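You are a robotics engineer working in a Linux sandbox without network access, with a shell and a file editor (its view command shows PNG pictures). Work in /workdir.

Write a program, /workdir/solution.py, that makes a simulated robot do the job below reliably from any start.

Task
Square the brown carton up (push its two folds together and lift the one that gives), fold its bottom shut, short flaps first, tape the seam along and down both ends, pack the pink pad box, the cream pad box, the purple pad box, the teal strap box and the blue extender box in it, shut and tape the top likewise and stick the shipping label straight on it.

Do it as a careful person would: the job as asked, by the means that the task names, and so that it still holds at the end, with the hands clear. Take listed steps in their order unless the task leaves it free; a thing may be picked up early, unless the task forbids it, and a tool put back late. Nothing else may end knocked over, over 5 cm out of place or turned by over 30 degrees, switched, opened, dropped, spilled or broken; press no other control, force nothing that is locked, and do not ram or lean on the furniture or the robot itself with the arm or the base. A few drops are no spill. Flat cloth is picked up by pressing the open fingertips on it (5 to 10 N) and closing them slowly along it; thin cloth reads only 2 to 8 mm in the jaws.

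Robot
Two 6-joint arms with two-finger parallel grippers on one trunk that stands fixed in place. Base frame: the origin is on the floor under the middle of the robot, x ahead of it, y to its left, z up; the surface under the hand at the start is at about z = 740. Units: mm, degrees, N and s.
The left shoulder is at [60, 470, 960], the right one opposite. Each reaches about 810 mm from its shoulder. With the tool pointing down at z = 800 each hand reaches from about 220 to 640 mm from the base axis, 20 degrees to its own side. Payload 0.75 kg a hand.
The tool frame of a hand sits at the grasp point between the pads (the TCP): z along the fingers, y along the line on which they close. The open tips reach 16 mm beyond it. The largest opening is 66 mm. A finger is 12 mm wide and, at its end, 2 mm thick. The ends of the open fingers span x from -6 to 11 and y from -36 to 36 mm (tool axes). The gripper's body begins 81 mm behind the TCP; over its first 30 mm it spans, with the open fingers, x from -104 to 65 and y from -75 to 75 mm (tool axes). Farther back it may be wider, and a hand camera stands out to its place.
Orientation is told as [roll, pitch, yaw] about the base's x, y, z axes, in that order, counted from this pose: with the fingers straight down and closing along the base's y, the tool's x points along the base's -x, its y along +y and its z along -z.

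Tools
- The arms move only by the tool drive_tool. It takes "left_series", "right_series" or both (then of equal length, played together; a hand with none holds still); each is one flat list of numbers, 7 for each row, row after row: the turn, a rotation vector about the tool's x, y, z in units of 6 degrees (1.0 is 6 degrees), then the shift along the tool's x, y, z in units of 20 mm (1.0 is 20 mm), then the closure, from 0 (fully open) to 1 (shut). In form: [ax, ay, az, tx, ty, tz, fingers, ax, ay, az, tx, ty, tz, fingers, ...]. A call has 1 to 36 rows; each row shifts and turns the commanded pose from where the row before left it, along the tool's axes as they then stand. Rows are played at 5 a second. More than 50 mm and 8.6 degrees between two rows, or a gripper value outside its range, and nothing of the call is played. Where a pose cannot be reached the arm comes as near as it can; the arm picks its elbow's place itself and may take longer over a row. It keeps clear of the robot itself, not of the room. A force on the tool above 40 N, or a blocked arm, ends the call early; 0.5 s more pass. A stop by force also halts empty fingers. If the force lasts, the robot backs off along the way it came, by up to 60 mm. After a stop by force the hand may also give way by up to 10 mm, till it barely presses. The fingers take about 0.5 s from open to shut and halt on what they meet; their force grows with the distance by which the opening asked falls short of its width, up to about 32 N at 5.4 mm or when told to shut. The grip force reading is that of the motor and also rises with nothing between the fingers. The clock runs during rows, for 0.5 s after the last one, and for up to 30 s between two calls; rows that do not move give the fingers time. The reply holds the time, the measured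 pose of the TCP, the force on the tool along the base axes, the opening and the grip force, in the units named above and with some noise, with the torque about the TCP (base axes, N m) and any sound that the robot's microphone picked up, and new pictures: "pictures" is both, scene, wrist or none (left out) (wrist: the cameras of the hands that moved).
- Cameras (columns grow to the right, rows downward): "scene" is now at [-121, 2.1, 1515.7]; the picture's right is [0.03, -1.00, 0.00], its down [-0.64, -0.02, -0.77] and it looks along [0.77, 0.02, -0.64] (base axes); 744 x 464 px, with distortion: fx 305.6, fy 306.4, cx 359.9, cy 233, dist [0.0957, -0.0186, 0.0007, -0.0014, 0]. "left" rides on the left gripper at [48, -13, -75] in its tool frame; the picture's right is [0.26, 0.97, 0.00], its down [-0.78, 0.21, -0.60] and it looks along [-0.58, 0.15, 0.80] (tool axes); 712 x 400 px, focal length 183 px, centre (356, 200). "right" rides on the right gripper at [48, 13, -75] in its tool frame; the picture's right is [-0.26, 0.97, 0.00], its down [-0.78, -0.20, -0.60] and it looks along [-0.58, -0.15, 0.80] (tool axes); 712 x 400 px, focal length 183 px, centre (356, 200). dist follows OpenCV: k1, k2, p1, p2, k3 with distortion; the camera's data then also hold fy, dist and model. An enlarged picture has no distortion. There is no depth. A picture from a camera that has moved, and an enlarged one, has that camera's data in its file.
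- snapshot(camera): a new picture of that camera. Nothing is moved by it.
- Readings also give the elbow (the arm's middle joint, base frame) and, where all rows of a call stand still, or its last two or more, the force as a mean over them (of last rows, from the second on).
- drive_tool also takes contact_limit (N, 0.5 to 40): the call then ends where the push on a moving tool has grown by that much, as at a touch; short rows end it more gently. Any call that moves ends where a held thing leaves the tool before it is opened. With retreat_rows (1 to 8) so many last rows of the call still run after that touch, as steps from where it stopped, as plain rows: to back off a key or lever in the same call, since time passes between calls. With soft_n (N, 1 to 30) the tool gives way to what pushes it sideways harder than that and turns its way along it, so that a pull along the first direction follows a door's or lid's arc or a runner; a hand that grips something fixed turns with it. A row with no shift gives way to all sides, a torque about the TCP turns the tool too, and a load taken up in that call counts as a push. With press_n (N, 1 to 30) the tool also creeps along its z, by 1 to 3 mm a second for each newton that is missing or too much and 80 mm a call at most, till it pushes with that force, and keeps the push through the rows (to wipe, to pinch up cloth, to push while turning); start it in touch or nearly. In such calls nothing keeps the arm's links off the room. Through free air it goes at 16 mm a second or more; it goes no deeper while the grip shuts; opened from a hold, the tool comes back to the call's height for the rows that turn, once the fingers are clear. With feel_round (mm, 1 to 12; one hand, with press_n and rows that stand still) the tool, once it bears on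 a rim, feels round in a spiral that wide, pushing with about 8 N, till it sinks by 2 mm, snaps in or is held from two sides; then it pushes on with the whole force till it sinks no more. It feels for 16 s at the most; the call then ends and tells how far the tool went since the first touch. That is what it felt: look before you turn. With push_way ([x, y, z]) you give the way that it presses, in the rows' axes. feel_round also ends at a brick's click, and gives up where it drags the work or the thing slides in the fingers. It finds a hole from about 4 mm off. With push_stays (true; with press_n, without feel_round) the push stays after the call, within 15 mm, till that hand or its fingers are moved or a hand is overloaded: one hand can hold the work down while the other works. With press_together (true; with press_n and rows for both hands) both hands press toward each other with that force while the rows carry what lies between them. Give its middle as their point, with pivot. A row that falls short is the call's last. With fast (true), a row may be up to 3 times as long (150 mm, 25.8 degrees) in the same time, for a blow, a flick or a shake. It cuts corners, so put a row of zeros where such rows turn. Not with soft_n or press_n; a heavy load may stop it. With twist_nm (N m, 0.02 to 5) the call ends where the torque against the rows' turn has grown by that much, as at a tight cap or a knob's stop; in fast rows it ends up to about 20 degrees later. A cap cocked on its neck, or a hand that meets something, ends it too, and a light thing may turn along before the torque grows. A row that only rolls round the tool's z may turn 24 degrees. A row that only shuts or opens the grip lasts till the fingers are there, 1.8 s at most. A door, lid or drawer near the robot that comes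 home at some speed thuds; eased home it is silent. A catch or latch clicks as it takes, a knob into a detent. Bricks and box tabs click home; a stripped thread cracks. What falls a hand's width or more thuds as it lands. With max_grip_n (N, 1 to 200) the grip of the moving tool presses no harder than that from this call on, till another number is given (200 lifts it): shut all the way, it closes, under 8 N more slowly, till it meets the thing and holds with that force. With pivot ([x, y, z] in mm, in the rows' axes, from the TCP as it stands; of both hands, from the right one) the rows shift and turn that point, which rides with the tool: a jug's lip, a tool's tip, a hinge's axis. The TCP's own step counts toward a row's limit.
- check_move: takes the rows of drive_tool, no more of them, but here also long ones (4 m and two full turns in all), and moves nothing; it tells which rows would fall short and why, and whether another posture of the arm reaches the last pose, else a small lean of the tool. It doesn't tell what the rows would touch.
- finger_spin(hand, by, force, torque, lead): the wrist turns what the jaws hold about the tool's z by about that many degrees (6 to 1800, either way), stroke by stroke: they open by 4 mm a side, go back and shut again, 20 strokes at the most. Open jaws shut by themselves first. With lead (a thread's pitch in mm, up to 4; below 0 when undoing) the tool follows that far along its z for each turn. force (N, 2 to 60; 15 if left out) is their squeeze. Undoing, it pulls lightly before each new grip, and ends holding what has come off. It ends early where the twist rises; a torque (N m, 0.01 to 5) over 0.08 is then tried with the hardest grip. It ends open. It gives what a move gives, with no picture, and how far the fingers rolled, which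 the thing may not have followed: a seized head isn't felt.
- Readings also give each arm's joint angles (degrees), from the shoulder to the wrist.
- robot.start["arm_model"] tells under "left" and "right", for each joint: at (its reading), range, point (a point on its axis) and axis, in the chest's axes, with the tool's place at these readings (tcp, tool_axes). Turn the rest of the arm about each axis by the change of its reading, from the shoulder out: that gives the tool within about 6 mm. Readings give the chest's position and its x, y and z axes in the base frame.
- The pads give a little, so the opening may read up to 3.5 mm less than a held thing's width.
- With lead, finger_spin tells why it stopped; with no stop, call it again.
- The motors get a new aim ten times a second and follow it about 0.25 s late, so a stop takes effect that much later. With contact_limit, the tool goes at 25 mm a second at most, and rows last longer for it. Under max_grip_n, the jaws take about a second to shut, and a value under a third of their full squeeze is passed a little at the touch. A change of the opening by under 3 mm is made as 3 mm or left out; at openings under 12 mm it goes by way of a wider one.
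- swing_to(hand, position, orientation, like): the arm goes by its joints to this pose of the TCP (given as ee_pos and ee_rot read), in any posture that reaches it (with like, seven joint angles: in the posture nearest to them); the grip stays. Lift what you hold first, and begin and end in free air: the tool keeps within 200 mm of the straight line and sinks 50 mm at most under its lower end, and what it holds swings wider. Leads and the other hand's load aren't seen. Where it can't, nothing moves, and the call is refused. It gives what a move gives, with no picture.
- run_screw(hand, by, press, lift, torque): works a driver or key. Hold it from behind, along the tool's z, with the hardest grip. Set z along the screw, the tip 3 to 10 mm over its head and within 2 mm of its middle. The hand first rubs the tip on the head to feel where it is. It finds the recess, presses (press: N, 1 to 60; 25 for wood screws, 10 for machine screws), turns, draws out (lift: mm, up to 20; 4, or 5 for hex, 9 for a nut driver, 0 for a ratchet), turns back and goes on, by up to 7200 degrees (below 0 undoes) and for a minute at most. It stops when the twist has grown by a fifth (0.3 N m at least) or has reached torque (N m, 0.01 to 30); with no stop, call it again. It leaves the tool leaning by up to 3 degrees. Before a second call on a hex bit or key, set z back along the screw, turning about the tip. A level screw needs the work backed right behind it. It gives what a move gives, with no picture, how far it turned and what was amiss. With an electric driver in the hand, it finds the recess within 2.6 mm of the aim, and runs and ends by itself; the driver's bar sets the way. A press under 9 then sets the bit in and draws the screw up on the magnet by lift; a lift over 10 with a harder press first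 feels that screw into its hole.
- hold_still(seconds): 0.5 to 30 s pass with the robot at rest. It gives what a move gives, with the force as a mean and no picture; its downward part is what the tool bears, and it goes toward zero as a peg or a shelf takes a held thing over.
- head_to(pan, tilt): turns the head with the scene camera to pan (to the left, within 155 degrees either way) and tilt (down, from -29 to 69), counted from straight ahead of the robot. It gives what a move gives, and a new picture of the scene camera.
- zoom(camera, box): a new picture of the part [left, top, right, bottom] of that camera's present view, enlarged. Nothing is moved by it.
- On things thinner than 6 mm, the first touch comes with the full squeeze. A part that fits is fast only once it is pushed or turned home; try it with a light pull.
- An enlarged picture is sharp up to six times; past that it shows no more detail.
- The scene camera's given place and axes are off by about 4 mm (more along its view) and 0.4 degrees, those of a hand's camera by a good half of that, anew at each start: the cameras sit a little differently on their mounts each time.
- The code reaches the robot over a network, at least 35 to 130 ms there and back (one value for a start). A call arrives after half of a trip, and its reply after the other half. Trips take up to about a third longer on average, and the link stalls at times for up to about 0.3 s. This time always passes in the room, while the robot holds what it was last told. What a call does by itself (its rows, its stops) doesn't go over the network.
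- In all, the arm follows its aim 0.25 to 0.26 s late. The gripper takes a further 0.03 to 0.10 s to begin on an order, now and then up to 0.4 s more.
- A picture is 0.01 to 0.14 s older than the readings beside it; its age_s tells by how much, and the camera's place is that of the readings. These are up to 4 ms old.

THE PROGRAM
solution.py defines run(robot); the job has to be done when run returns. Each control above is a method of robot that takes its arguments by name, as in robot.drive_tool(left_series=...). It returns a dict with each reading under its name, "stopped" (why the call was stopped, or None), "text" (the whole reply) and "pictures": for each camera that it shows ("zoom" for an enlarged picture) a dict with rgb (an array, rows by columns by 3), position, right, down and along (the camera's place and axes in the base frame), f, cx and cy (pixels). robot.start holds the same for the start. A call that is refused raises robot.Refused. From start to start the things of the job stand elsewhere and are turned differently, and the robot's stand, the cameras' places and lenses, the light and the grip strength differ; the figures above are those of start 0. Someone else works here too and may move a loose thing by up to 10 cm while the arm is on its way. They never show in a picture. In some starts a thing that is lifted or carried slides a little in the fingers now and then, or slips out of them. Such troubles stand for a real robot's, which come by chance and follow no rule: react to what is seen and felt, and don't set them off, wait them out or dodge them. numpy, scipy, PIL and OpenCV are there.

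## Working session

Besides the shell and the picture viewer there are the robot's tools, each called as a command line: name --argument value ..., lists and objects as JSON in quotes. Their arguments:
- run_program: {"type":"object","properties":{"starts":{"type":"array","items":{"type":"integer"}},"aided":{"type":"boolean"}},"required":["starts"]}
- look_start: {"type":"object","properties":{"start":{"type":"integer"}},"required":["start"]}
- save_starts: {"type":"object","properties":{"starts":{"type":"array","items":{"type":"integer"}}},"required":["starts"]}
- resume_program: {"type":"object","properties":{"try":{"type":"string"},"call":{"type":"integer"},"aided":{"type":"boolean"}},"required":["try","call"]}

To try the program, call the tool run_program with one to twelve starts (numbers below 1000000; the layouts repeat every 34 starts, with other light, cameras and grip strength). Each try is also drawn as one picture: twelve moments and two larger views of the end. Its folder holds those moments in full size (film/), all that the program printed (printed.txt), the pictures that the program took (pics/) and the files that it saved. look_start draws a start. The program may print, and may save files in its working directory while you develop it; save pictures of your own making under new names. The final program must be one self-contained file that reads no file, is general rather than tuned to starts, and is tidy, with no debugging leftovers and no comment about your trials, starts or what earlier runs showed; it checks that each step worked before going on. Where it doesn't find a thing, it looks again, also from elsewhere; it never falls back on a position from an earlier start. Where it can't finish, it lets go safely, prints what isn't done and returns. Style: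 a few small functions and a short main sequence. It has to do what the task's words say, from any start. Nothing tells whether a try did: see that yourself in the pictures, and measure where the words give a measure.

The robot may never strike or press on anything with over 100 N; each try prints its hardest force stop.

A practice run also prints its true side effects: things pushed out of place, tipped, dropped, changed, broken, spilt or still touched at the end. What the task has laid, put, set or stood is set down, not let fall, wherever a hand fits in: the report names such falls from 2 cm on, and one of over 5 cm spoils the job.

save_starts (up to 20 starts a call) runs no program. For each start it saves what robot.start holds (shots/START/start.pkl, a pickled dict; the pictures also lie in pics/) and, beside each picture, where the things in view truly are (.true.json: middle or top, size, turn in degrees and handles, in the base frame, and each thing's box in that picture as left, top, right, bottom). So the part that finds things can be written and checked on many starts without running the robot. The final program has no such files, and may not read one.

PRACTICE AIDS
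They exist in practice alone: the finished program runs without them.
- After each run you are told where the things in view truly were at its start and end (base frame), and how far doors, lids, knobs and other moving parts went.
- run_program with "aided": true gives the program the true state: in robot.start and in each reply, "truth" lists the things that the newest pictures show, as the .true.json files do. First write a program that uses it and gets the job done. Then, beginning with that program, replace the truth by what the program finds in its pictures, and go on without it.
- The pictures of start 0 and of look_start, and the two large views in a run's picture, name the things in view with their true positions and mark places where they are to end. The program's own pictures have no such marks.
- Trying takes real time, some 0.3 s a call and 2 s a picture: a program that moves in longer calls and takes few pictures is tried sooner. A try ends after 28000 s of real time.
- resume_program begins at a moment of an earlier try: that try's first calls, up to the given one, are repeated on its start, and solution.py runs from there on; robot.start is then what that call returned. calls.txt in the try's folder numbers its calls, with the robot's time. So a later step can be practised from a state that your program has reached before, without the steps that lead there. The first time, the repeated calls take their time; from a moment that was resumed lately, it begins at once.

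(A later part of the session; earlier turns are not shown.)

```bash
cd /workdir && ls && wc -l dev/*.py | tail -80
```

```text
dev
dev_ctx10
dev_ctx11
dev_ctx6
dev_ctx9
dev_old
pics
runs
shots
solution.py
start0
view
    11 dev/build.py
    33 dev/clear.py
   440 dev/core.py
    10 dev/crop.py
    94 dev/dbg.py
     5 dev/e30.py
    10 dev/e31.py
    11 dev/e32.py
     2 dev/e33.py
     8 dev/ed.py
     7 dev/kpl.py
    25 dev/m1.py
     5 dev/m2.py
     7 dev/m3.py
    11 dev/m4.py
    12 dev/m5.py
    12 dev/m6.py
    12 dev/m7.py
    13 dev/m8.py
     8 dev/m9.py
    12 dev/mont.py
    46 dev/off.py
   313 dev/plan.py
   626 dev/steps.py
   351 dev/vision.py
    14 dev/x1.py
     3 dev/x2.py
    12 dev/x3.py
    16 dev/x4.py
     5 dev/x5.py
     1 dev/x6.py
     7 dev/x7.py
  2142 total
```

```bash
cd /workdir && cat dev/steps.py
```

```text
# ---------------------------------------------------------------- handling the carton

def still_there(rig, name):
    """Looks once more just before a thing is touched."""
    place = rig.places[name]
    if apart(place, find(rig, name, free=())) > 10:
        raise Failed(f"the {name} has been moved")


def look_closely(rig, arm, name, place, grasp, back, solids=None):
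    """Brings a hand to so far behind its pose grasp(place), and finds the thing anew with its camera."""
    p, R = grasp(place)
    rig.enter({arm: [(p - back * R[:, 2], R, OPEN), (p, R)]})
    seen, quality = locate(rig.snap(arm.hand), name, place, 25, 8, solids)
    note("  seen", place, seen, thing(rig, name))
    if quality < SURE or apart(seen, place) > 25:
        raise Failed(f"the {name} has been moved")
    return seen


def tips(arm):
    return arm.pose[0] + 16 * arm.pose[1][:, 2]


def both(rig, *poses):
    """The ways of both arms through poses that are given as functions of the hand."""
    return {arm: [pose(hand) for pose in poses] for hand, arm in rig.arms.items()}


def slide_flat_carton(rig):
    """Slides the flat carton under the fingertips to where both hands get at its folds."""
    on = lambda place, up: lambda hand: on_flat(hand, place, up)
    flat = find(rig, "flat carton")
    goal = squaring_place(rig, flat)
    for _ in range(3):
        if apart(flat, goal) < 9:
            break
        rig.enter(both(rig, on(flat, 40), on(goal, 0)))
        still_there(rig, "flat carton")
        rig.move(both(rig, *(on(place, -5) for place in np.linspace(flat, goal, 6))), step=10)
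        rig.show("  slid " + state(rig))
        rig.settle(rig.left, rig.right, within=3, ways=vec(1, 1, 0, 0, 0, 0))
        rig.show("  slid " + state(rig))
        rig.left.trim = rig.right.trim = np.zeros(6)
        rig.move(both(rig, on(goal, -5), on(goal, 50)), step=15)
        park(rig, *HANDS)
        flat = find(rig, "flat carton")
    return flat


def part_folds(rig, flat):
    """Feels for the table at both folds, pushes these together and lifts the right one. Returns where the carton then lies."""
    left, right, along = rig.left, rig.right, frame(flat)[1][:, 0]
    up, lag = ((2, 23), (0, 23), (3.5, 20), (-1.5, 27), (2, 28))[rig.attempt]
    beside = at_fold(flat, 2, -16)
    still_there(rig, "flat carton")
    rig.move({left: [behind_fold(flat, 2, 0, 10)], right: [raised(beside, 5)]}, step=5)
    rig.settle(left, right, tries=2)
    rig.press_in(lambda depth: {left: behind_fold(flat, 2, 0, -depth)}, range(-2, 9, 2), 5)
    rig.press_in(lambda depth: {right: raised(beside, -depth)}, range(4, 15, 2), 4)
    up += right.pose[0][2] - beside[0][2]
    rig.show(f"  stands {up:.1f}")
    lifted = lambda angle, press: raised(at_fold(flat, angle, press), up)
    rig.go(right, lifted(2, -16))
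    press = rig.press_in(lambda depth: {right: lifted(2, depth)}, range(0, 58, 3), lag)
    shift = (tips(right) - frame(flat)[0]) @ along - 203
    rig.show(f"squeezed {press} {shift:.1f} " + state(rig))
    flat = flat + shift * along
    way = [lifted(angle, np.interp(angle, [8, 25, 40], [press + shift, 4, 0])) for angle in (*range(3, 10), *np.arange(10, 51, 2.5))]
    rig.play({right: way})
    with suppress(Failed):
        if find_opened(rig, flat)[1] > 25:
            return flat
    rig.play({right: [at_fold(flat, angle, 0) for angle in range(48, 3, -4)]})
    raise Failed("the carton has not opened")


def raise_walls(rig, flat, angle, slide):
    """Lifts the right fold from this angle on, and leans the walls over till their creases keep them upright."""
    left, right, along = rig.left, rig.right, frame(flat)[1][:, 0]
    rig.enter({left: [behind_fold(flat, angle, 0, 50), behind_fold(flat, angle), behind_fold(flat, 90, slide)],
               right: [raised(at_fold(flat, angle, -16), 50), *(at_fold(flat, a, 0, slide * (a > 50)) for a in (angle, 90, 135))]})
    rig.move({left: [behind_fold(flat, angle, 0, 22)], right: [raised(at_fold(flat, angle, -16), 16)]}, step=20)
    rig.settle(left, right)
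    if angle < 8:
        pushed = part_folds(rig, flat)
        flat, slide = pushed, slide + (flat - pushed) @ along
    else:
        rig.move({left: [behind_fold(flat, angle, 0, 2)], right: [at_fold(flat, angle, -16)]}, step=5)
        rig.go(right, *(at_fold(flat, a, np.interp(a, [25, 40], [8, 0])) for a in np.linspace(angle, max(angle, 50), 12)), step=6)
    angles = np.linspace(max(angle, 50), 90, 24)
    shares = np.interp(angles, [50, 76], [0, 1])
    rig.play({left: [behind_fold(flat, a, slide * s + 4 * min(1, 5 * s), min(12, 120 * s)) for a, s in zip(angles, shares)],
              right: [at_fold(flat, a, 0, slide * s) for a, s in zip([*angles, 92, 94], [*shares, 1, 1])]})
    rig.show(f"  upright {state(rig)}")
    press = rig.press_in(lambda depth: {right: at_fold(flat, 95, depth, slide)}, range(2, 15, 2), 8)
    rig.shift(left, 120 * Z - 60 * along)
    rig.leave(left)
    rig.play({right: [at_fold(flat, a, press, slide) for a in range(98, 138, 3)]})
    rig.show(f"  over {state(rig)}", right)
    rig.call("hold_still", seconds=8)
    rig.play({right: [at_fold(flat, a, np.interp(a, [80, 92, 98], [-9, 0, press]), slide) for a in range(137, 79, -3)]})
    rig.shift(right, 50 * Z + 50 * along)


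def square_up(rig):
    """Raises the walls, from wherever they are, unless they stand square."""
    def look():
        park(rig, *HANDS)
        rig.places["carton"], angle = find_opened(rig, rig.places.get("carton", rig.places["flat carton"]))
        return rig.places["carton"], angle

    place, angle = look()
    if angle < 8:
        rig.places["flat carton"] = place
        raise_walls(rig, slide_flat_carton(rig), 2, SLIDE)
    elif abs(angle - 90) > 7:
        raise_walls(rig, place + turn(Z, place[2]) @ X * 85 * (1 - cos(angle)), min(angle, 88), SLIDE * (angle < 50) / 2)
    if abs(look()[1] - 90) > 7:
        raise Failed("the carton does not stay square")


def true_up(rig, place):
    """Shifts the clasping hands past each other till the carton, which stands on its open flaps, has no skew."""
    shape = lambda v: placed([solid + np.outer(solid[:, 1], X) * sin(v[3]) for solid in carton(FLAP, FLAP)], *v[:3])
    for _ in range(4):
        target = Target(rig.zoom(np.vstack(shape([*place, 0]))), "card")
        (*place, skew), match = fit([target], shape, [*place, 0], [10, 10, 5, 5], (25, 15, 8, 4))
        note(f"  skew {vec(*place, skew)} {match} {state(rig)}")
        if abs(skew) < 1.2:
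            break
        across = turn(Z, place[2]) @ Y * LONG * sin(np.clip(skew, -6, 6))
        rig.move({arm: [(arm.goal[0] + across * side, arm.goal[1])] for arm, side in ((rig.left, 1), (rig.right, -1))}, step=3)


def tumble(rig, before, after, end, heights, touch):
    """Clasps the carton by its end walls, rolls it away from the robot and sets it down at the place end.

    heights are those of its walls' middle before and after; touch is where it is held, from that middle.
    """
    rolled = recognise(rig, (before, after), (rig.places["carton"] + end) / 2, 110 + apart(rig.places["carton"], end) / 2) == after
    start = find(rig, after if rolled else before, rig.places["carton"])
    if rolled and apart(start, end) < 25:
        return

    def held(share, lift, gap):
        angle = 90 if rolled else 90 * share
        height = heights[0] * cos(angle) + heights[1] * sin(angle) + lift
        middle, R = frame(start + (end - start) * min(1, 2 * share), TABLE + height)
        return {arm: clasp(arm.hand, middle + R @ turn(X, -angle) @ touch, R, 90 - angle, gap) for arm in rig.arms.values()}

    each = lambda *rows: {arm: [row[arm] for row in rows] for arm in rig.arms.values()}
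    rig.enter(each(held(0, 0, 25), *(held(share, 25, -8) for share in np.linspace(0, 1, 5)), held(1, 0, 8)))
    still_there(rig, after if rolled else before)
    rig.settle(rig.left, rig.right, within=3)
    gap = -rig.press_in(lambda depth: held(0, 0, -depth), range(0, 17, 2), 15)
    steps = [(0, 8), (0, 16), *((share, 25) for share in np.linspace(0, 1, 25)), *((1, lift) for lift in (15, 10, 6, 3, 0, -2))]
    rig.play(each(*(held(*step, gap) for step in steps)))
    rig.show(f"  down {state(rig)}")
    if "bottom open" in after:
        true_up(rig, end)
    back = lambda arm, by, up: (arm.goal[0] - own_end(arm.hand, frame(end)[1]) @ X * (by - gap) + up * Z, arm.goal[1])
    rig.move({arm: [back(arm, 8, 0), back(arm, 20, 35)] for arm in rig.arms.values()}, step=5)
    park(rig, *HANDS)
    rig.places["carton"] = find(rig, after, end, 60)


def turn_bottom_up(rig):
    tumble(rig, "lying carton", "carton with its bottom open", bottom_up_place(rig), (WIDE, DEEP + FLAP), 55 * Z)


# ---------------------------------------------------------------- folding and taping

def pinch_long_flaps(rig, rim, R):
    """Folds in the short flaps, then takes the long ones low down, which keeps the short ones under, and starts them."""
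    short = lambda angle: lambda hand: short_flap(hand, rim, R, angle)
    long = lambda angle, up, *closure: lambda hand: long_flap(hand, rim, R, angle, 40, up, *closure)
    rig.play(both(rig, *map(short, range(-20, 106, 8))))
    rig.call("hold_still", seconds=5)
    note("  short " + state(rig))
    rig.move(both(rig, short(30), lambda hand: raised(short(30)(hand), 70), long(0, 110, OPEN), long(0, 50)), step=20)
    rig.move(both(rig, long(0, 50, opening(16)), long(0, 0)), step=8)
    rig.settle(rig.left, rig.right, within=2.5)
    rig.play(both(rig, *[long(0, 0, SHUT)] * 3, *(long(angle, 0) for angle in range(0, 51, 5))))
    rig.call("hold_still", seconds=2)
    note("  rolled " + state(rig))


def leave_long_flap(rig, arm, rim, R):
    rig.go(arm, long_flap(arm.hand, rim, R, 24, 40, 0))
    rig.grip(arm, opening(24))
    rig.go(arm, long_flap(arm.hand, rim, R, 22, 35, 45), step=10)
    rig.go(arm, long_flap(arm.hand, rim, R, 22, -35, 80), step=15)


def find_rim(rig, side, state, *args, **options):
    """The middle of the carton's rim and its axes, with this side up and its flaps in this state."""
    place = rig.places["carton"] = find(rig, f"carton with its {side} {state}", rig.places["carton"], *args, **options)
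    return frame(place, TABLE + UNDER[side] + 2 * DEEP)


def fold_flaps(rig, side):
    """Folds the short flaps in, then the long ones, and leaves the left hand on these."""
    left, right = rig.left, rig.right
    rim, R = find_rim(rig, side, "open")
    ways = {arm: [*(short_flap(arm.hand, rim, R, a) for a in (-25, 105)),
                  *(long_flap(arm.hand, rim, R, a, 40, up) for a, up in ((0, 110), (0, 0), (50, 0)))] for arm in (left, right)}
    ways[right] += [far_flap(rim, R, 0), far_flap(rim, R, 90)]
    rig.enter(ways)
    still_there(rig, f"carton with its {side} open")
    pinch_long_flaps(rig, rim, R)
    leave_long_flap(rig, right, rim, R)
    rig.go(right, raised(right.goal, 45), raised(far_flap(rim, R, 5), 60), far_flap(rim, R, 5), step=20)
    note("  behind " + state(rig))
    rig.go(right, *(far_flap(rim, R, angle) for angle in range(12, 91, 6)), far_flap(rim, R, 90, 18), step=7)
    note("  far " + state(rig))
    leave_long_flap(rig, left, rim, R)
    rim, R = find_rim(rig, side, "ajar", 50, 16, free=())
    rig.swing(left, *near_flap(rim, R, 10, -35)[:2], (False, True))
    rig.grip(left, OPEN)
    rig.go(left, near_flap(rim, R, 10), step=15)
    note("  round " + state(rig))
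    rig.go(left, *(near_flap(rim, R, angle) for angle in range(18, 91, 6)), step=7)
    rig.bear(left, HOLD)
    rig.shift(right, 60 * Z)
    park(rig, "right")


def hold_shut(rig, side):
    """Leaves the left hand holding all four flaps down; those that have been folded before need only a push."""
    state = recognise(rig, [f"carton with its {side} {state}" for state in ("open", "loose", "shut")], rig.places["carton"]).split()[-1]
    if state == "open":
        return fold_flaps(rig, side)
    pose = near_flap(*find_rim(rig, side, state), 90)
    rig.enter({rig.left: [raised(pose, 75), pose]})
    rig.go(rig.left, pose, step=6)
    rig.bear(rig.left, HOLD)


def held_gun(arm, grip):
    """The pose of the gun in this hand."""
    p, R = arm.pose
    return p - R @ grip[1].T @ grip[0], R @ grip[1].T


def measure_grip(rig, grip):
    """How the gun truly sits in the right hand."""
    def slipped(v):
        return grip[0] + v[:3], grip[1] @ spin(v[3:])

    shape = lambda v: moved(whole_gun(), *held_gun(rig.right, slipped(v)))
    target = Target(rig.zoom(np.vstack(shape(np.zeros(6))), margin=0.2), "tape")
    for pivot in (0, 15, -15, 30, 45):
        values, (match,) = fit([target], shape, vec(0, 0, 0, 0, pivot, 0), [3, 1.5, 1.5, 1.5, 8, 4], (45, 30, 15, 8, 4))
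        note(f"  grip {values} {match:.2f}", gunlog(rig, grip=slipped(values)))
        if match > 0.4 and 12 < rig.right.width < 30:
            return slipped(values)
    raise Failed("the tape gun is not in the hand")


def take_gun(rig):
    """Picks up the tape gun by its handle. Returns how it sits in the hand."""
    right = rig.right
    place = look_closely(rig, right, "tape gun", find(rig, "tape gun", free=("right",)), on_gun, 170)
    pose = on_gun(place)
    rig.go(right, (*raised(pose, 70), opening(46)), raised(pose, 40), step=15)
    rig.settle(right)
    rig.go(right, pose, step=8)
    rig.settle(right)
    note("  at gun", gunlog(rig))
    rig.take(right, on_gun(place, GUN_HUNG))
    rig.gun_home = place if rig.gun_home is None else rig.gun_home
    rig.go(right, raised(pose, 40), step=5)
    rig.go(right, raised(pose, 260), step=15)
    return measure_grip(rig, GUN_GRIP)


def roll_gun(rig, rim, R, grip, *stops, twist=0):
    """Takes the roller through these stops, steering it back onto the seam at each. Returns the sounds heard.

    The hand is twisted about its fingers by twist, which presses the roller on a wall as the jaws give.
    """
    right, heard = rig.right, []
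    for at in stops:
        try:
            heard += rig.go(right, gun_on(rim, R, *at, (grip[0], grip[1] @ turn(Z, twist))), step=5)
        except Failed:
            if right.width < 12:
                raise
        astray = right.miss.reshape(2, 3) @ R * [[0, 1, 0], [1, 0, 1]]
        right.trim = np.clip(right.trim + 0.7 * (astray @ R.T).ravel(), -15, 15)
        note(f"  roll {vec(*at).round()}", gunlog(rig, rim, R, grip))
    return heard


def watch_roller(rig, grip):
    """The grip, allowing for how far the gun has swung sideways in the jaws: the roller's black end shows it."""
    origin, axes = held_gun(rig.right, grip)
    end = origin + axes @ (ROLLER + 29 * Z)
    disc, guess = arc(0, 0, 12.5, range(0, 360, 30), (0,)) @ axes.T + (end[2] - TABLE) * Z, end * vec(1, 1, 0)
    place, quality = locate(rig.zoom(end + block((-60, 60), (-60, 60), (0,))), "roller", guess, 30, 0, [disc])
    aside = (place - guess)[:2] @ axes[:2, 2] * (quality > SURE)
    note(f"  aside {-aside:.0f} q {quality:.2f}")
    return grip[0], turn(Y, np.degrees(aside / 180)) @ grip[1]


def follow(rig, side):
    """The rim of the carton whose flaps are held shut, from what the hands leave in sight of their edges."""
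    height = UNDER[side] + 2 * DEEP
    lid = lambda place: placed(cuboid(2 * LONG, 2 * WIDE, 1, height), *place)
    target = Target(rig.zoom(lid(rig.places["carton"])[0], margin=0.25), "card")
    place, (match,) = fit([target], lid, rig.places["carton"], [10, 10, 4], (45, 25, 12, 6, 4))
    note(f"  follow {place} {match:.2f}", thing(rig, "inside top"))
    if match > 0.2:
        rig.places["carton"] = place
    return frame(rig.places["carton"], TABLE + height)


def hold_beyond_seam(rig, rim, R):
    """Moves the left hand out of the gun's way, and lets it bear on the carton again."""
    left, pose = rig.left, beyond_seam(rim, R)
    rig.bear(left, 0)
    rig.shift(left, 50 * Z)
    rig.swing(left, *raised(pose, 50)[:2], (False, True))
    rig.go(left, raised(pose, 8), step=15)
    rig.go(left, pose, step=4)
    with suppress(Failed):
        rig.bear(left, HOLD)
    rig.show("  bears " + state(rig), left)


def tape_right_end(rig, rim, R, grip):
    """Presses the roller on the right wall till the tape takes, and rolls it up and over the rim."""
    roll = partial(roll_gun, rig, rim, R, grip)
    roll((LONG + 25, -28, 9))
    with suppress(Failed):
        rig.settle(rig.right)
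    twist = next((twist for twist in range(0, 22, 3) if "rip" in roll((LONG, -28, 9), twist=twist)), None)
    if twist is None:
        roll((LONG + 25, -28, 9))
        raise Failed("the tape does not take")
    roll((LONG - 3, -17, 9), (LONG - 3, -6, 9), twist=twist)
    roll((LONG - 4, -4, 10), (LONG + 5, 6, 12), (LONG - 4, 22, 14))


def tape_along(rig, rim, R, grip, *places):
    """Rolls the tape along the seam, watching the roller. Returns how the gun then sits in the hand."""
    for along in places:
        grip = watch_roller(rig, grip)
        roll_gun(rig, rim, R, grip, (along, -2, 12))
    return grip


def tape_left_end(rig, rim, R, grip):
    """Swings the roller over the rim, rolls the tape down the left wall, and tips the blade onto it."""
    rig.right.trim = np.zeros(6)
    roll_gun(rig, rim, R, grip, (-LONG - 12, 6, 25), (-LONG - 26, -4, 46))
    with suppress(Failed):
        rig.settle(rig.right, within=3)
    roll = partial(roll_gun, rig, rim, R, watch_roller(rig, grip))
    roll((-LONG, -4, 46), twist=-5)
    heard = roll((-LONG, -16, 46), (-LONG, -28, 46), twist=-5)
    for twist in (-8, -11, -14):
        heard += [] if "rip" in heard else roll((-LONG, -28, 46), twist=twist)
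    for lean in (36, 26, 18):
        heard += [] if heard[-1:] == ["snap"] else roll((-LONG, -36, lean))
    rig.go(rig.right, *(gun_on(rim, R, *at, grip) for at in ((-LONG - 35, -30, 36), (-LONG - 35, 70, 30), (LONG + 45, 110, 20))), step=15)


def run_tape(rig, side, grip):
    """Lays one strip of tape up the right end, along the seam and down the left end."""
    tape_right_end(rig, *follow(rig, side), grip)
    grip, seam = measure_grip(rig, grip), follow(rig, side)
    roll_gun(rig, *seam, grip, (105, 18, 12), (103, 9, 12), (101, 3, 12), (98, -2, 12))
    grip = tape_along(rig, *seam, grip, 75, 50)
    hold_beyond_seam(rig, *seam)
    seam = follow(rig, side)
    tape_left_end(rig, *seam, tape_along(rig, *seam, grip, 20, -7, -34, -61, -88, -112))


def taped(view, rim, R, xs, zs):
    """Whether the seam is of a warmer colour than the card beside it at all these places."""
    warm = lambda *ys: view.sample(tints(view.colour)[1], view.project(rim + block(xs, ys, zs) @ R.T))
    note("  warm", view.camera, np.round([warm(-7, 7).min(), warm(-7, 7).max(), np.median(warm(-50, 50))], 2).astype(str))
    return warm(-7, 7).min() > np.median(warm(-50, 50)) + 0.25


def check_tape(rig, side):
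    """Looks at the seam from above, and at each end from the hand on that side."""
    rim, R = find_rim(rig, side, "shut")
    whole = taped(rig.zoom(rim + block((-LONG, LONG), (-55, 55), (0,)) @ R.T), rim, R, range(-110, 111, 20), (3.5,))
    for arm, end in (rig.left, -1), (rig.right, 1):
        wall, eye = rim + R @ vec(end * LONG, 0, -25), rim + R @ vec(end * (LONG + 100), -20, 100)
        rig.swing(arm, eye, aim(wall - eye, -end * R[:, 1]), (False, True))
        rig.grip(arm, OPEN)
        whole &= taped(rig.snap(arm.hand), rim, R, (end * LONG,), (-10, -22, -32))
        park(rig, arm.hand)
    if not whole:
        raise Failed("the tape does not stick all along")


def put_gun(rig, place):
    """Lays the tape gun down at this place."""
    right, pose = rig.right, on_gun(place, GUN_HUNG)
    rig.enter({right: [raised(pose, 220), pose]})
    pose = on_gun(place, measure_grip(rig, GUN_HUNG))
    rig.go(right, raised(pose, 25), step=15)
    rig.settle(right)
    rig.go(right, raised(pose, -3), step=5)
    note("  down", gunlog(rig), thing(rig, "tape gun"))
    rig.release(right, 46)
    rig.shift(right, 70 * Z)
    park(rig, "right")
    find(rig, "tape gun", place, 60, free=("right",))


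def tape_seam(rig, side):
    """Takes the gun and tapes the seam that the left hand holds shut."""
    rim, R = follow(rig, side)
    grip = take_gun(rig)
    rig.enter({rig.right: stroke(rim, R, grip)})
    run_tape(rig, side, measure_grip(rig, grip))


def close(rig, side):
    """Folds and tapes one side. Until the top is done, the gun is laid where it is out of the way."""
    hold_shut(rig, side)
    rig.show("held " + state(rig)); ck("held_" + side)
    attempt(rig, tape_seam, side, hands=("right",), tries=3)
    rig.bear(rig.left, 0)
    park(rig, "left")
    put_gun(rig, rig.gun_home if side == "top" else vec(480, min(rig.gun_home[1], -560), 5))
    check_tape(rig, side)


def lay_on_side(rig):
    tumble(rig, "carton with its bottom shut", "lying taped carton", upright_place(rig), (DEEP + FLAP, WIDE), vec(0, -50, 15))


def stand_upright(rig):
    tumble(rig, "lying taped carton", "carton with its top open", upright_place(rig), (WIDE, DEEP + 3.5), vec(0, -34, 55))


# ---------------------------------------------------------------- packing

def check_held(arm, name):
    if abs(arm.width - GOODS[name][1]) > 6:
        raise Failed(f"the {name} box is not in the hand")


def take_box(rig, arm, name, place, lean):
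    """Takes a box by its long sides, after a last look from the hand."""
    foot = foot_at(rig, place)
    grasp = lambda place: on_box(name, place, foot, lean)
    pose = grasp(look_closely(rig, arm, name, place, grasp, 105, cuboid(*GOODS[name], foot)))
    for up in (35, 21):
        rig.go(arm, raised(pose, up), step=12)
        rig.settle(arm)
    rig.go(arm, raised(pose, 6), step=4)
    rig.show("  astride", arm)
    if arm.miss[2] < -6:
        raise Failed(f"a finger has landed on the {name} box")
    rig.go(arm, pose, step=4)
    rig.settle(arm, within=2.5, tries=1)
    rig.show("  at box", arm)
    rig.take(arm, pose, 14)
    check_held(arm, name)
    rig.go(arm, raised(pose, 60), step=10)
    rig.leave(arm)
    check_held(arm, name)


def put_box(rig, arm, name, above, high):
    """Takes the held box down through the poses above(height), from high up, and lets it go."""
    rig.enter({arm: [above(high), above(0)]})
    rig.settle(arm)
    check_held(arm, name)
    rig.go(arm, *(above(up) for up in (80, 15) if up < high), step=12)
    rig.settle(arm, within=2.5, tries=1)
    rig.go(arm, above(0), step=4)
    rig.show(f"  put {thing(rig, name)} {state(rig)}", arm)
    check_held(arm, name)
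    rig.release(arm, GOODS[name][1] + 9)
    rig.go(arm, *(above(up) for up in (20, 80, high) if up <= high), step=12)


def pack(rig, name):
    """Puts a box in the carton with the right hand; the left one first brings it within its reach."""
    find(rig, name)
    place, lean, margin = grasp_choice(rig, "right", name, [20])
    if margin < 5:
        place, lean, _ = grasp_choice(rig, "left", name, [20, 30, 10, 40])
        spot = relay_place(rig, name, lean)
        take_box(rig, rig.left, name, place, lean)
        put_box(rig, rig.left, name, lambda up: on_box(name, spot, foot_at(rig, spot) + up, lean), 80)
        park(rig, "left")
        place = find(rig, name, spot, 40, 16)
    take_box(rig, rig.right, name, place, 20)
    carton_place = find(rig, "carton with its top open", rig.places["carton"], free=())
    rig.places["carton"] = carton_place
    put_box(rig, rig.right, name, lambda up: in_slot(name, carton_place, up), 215)
    del rig.places[name]
    note("  packed", thing(rig, name), state(rig))
    park(rig, "right")


# ---------------------------------------------------------------- labelling

def hanging_label(arm, values):
    """The label in this hand: how it is shifted and turned between the fingers, and how far it droops."""
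    along, across, twist, droop = values
    stiff = block((-38, 38), (0, 0.5), (-38, 0))
    limp = block((-38, 38), (0, 0.5), (0, 76)) @ turn(X, droop).T
    p, R = arm.pose
    return moved([stiff, limp], p + R @ vec(across, 0, 35 + along), R @ turn(Y, twist))


def take_label(rig):
    """Pinches the label's free end and draws it off the feeder."""
    right, place = rig.right, find(rig, "label")
    tilt = label_tilt(rig)
    at = lambda along, up, gap: on_label(place, TABLE + LABEL_LEVEL, along, up, tilt, gap)
    rig.enter({right: [at(-70, 25, 36), at(-43, -6, 36)]})
    still_there(rig, "label")
    rig.go(right, at(-68, -6, 36), step=10)
    rig.settle(right)
    rig.go(right, at(-43, -6, 36), step=4)
    rig.settle(right, within=2.5, tries=1)
    rig.grip(right, SHUT)
    rig.go(right, at(-50, 30, 0), at(-65, 90, 0), step=5)
    note("  label", tilt, thing(rig, "label"))


def lay_label(rig, rim, R):
    """Lays the held label lengthwise on the near flap, far end first, and slips the fingers off it."""
    right, spot = rig.right, rig.places["carton"] + R @ vec(0, -42, 180)
    at = lambda along, up, gap=0: on_label(spot, rim[2] + 3.5, along, up, 25, gap)
    rig.enter({right: [at(-15, 90), at(-38, 0), at(-100, 0)]})
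    rig.settle(right)
    expected = vec(0, 0, 0, 15)
    target = Target(rig.zoom(np.vstack(hanging_label(right, expected)), margin=0.5), "white")
    values, (match,) = fit([target], lambda v: hanging_label(right, v), expected, [6, 5, 6, 5], (45, 25, 12, 6, 4))
    note(f"  hanging {values} {match:.2f}", thing(rig, "shipping"))
    if match < 0.45:
        raise Failed("the label is not in the hand")
    slip = turn(Y, -values[2])
    held = lambda p, axes, closure: (p + axes @ (35 * Z - slip @ vec(values[1], 0, 35 + values[0])), axes @ slip, closure)
    rig.go(right, held(*at(-15, 75)))
    rig.settle(right)
    rig.go(right, held(*at(-15, 55)), held(*at(-29, 30)), held(*at(-38, 5)), step=4)
    rig.grip(right, opening(10))
    rig.go(right, held(*at(-85, 5, 10)), step=3)
    rig.go(right, held(*at(-110, 60, 10)), step=10)
    park(rig, "right")


def stick_label(rig):
    rim, R = find_rim(rig, "top", "shut")
    take_label(rig)
    lay_label(rig, rim, R)


def press_label(rig):
    """Presses the label down from end to end, and checks that it sits straight."""
    _, R = find_rim(rig, "top", "shut")
    place = find(rig, "stuck label", rig.places["carton"] + R @ vec(0, -42, 0), 60, 24)
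    dabs = [on_top(place, along, up) for along in (0, -24, -48, 24, 48) for up in (12, -3, -7, -7, 12)]
    rig.enter({rig.right: [raised(dabs[0], 20), *dabs]})
    rig.settle(rig.right)
    rig.go(rig.right, *dabs, step=7)
    rig.show(f"  pressed {thing(rig, 'shipping')} {state(rig)}", rig.right)
    park(rig, "right")
    find_rim(rig, "top", "shut")
    skew = find(rig, "stuck label", place, 40, 16)[2] - rig.places["carton"][2]
    note("  skew", skew)
    if abs(skew) > 6:
        print(f"The label sits {abs(skew):.0f} degrees askew.")


# ---------------------------------------------------------------- the job

def let_go(rig, hands=HANDS):
    """Takes the hands away, after setting down what they hold where they took it."""
    for arm in map(rig.arms.get, hands):
        arm.load = 0
        for _ in range(6):
            with suppress(Failed):
                if arm.source is not None and arm.width > 10:
                    rig.enter({arm: [raised(arm.source, 60), arm.source]})
                    rig.go(arm, arm.source, step=6)
                break
        for back in (15, 10):
            with suppress(Failed):
                rig.release(arm, min(66, arm.width + 10))
                rig.go(arm, raised((arm.pose[0] - back * arm.pose[1][:, 2], arm.pose[1]), 20), step=10)
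    for hand in hands * 2:
        with suppress(Failed):
            park(rig, hand)


def attempt(rig, step, *args, hands=HANDS, tries=5):
    """Does a step; where it fails, lets go and begins it again."""
    for rig.attempt in range(tries):
        try:
            return step(rig, *args)
        except Failed as failure:
            print(f"{step.__name__}: {failure}")
            note("FAILED", step.__name__, failure, state(rig)); rig.show("  where"); rig.snap("scene")
            let_go(rig, hands)
    raise Failed(f"{step.__name__} did not work")


JOB = [(calibrate,), (survey,), (square_up,), (turn_bottom_up,), (close, "bottom"), (lay_on_side,), (stand_upright,),
       *((pack, name) for name in GOODS), (close, "top"), (stick_label,), (press_label,)]


def run(robot):
    rig = Rig(robot)
    for done, step in enumerate(JOB):
        try:
            attempt(rig, *step)
        except Failed as failure:
            print(f"Stopped, as {failure}. Not done:", ", ".join(" ".join([step.__name__, *args]) for step, *args in JOB[done:]))
            return
```

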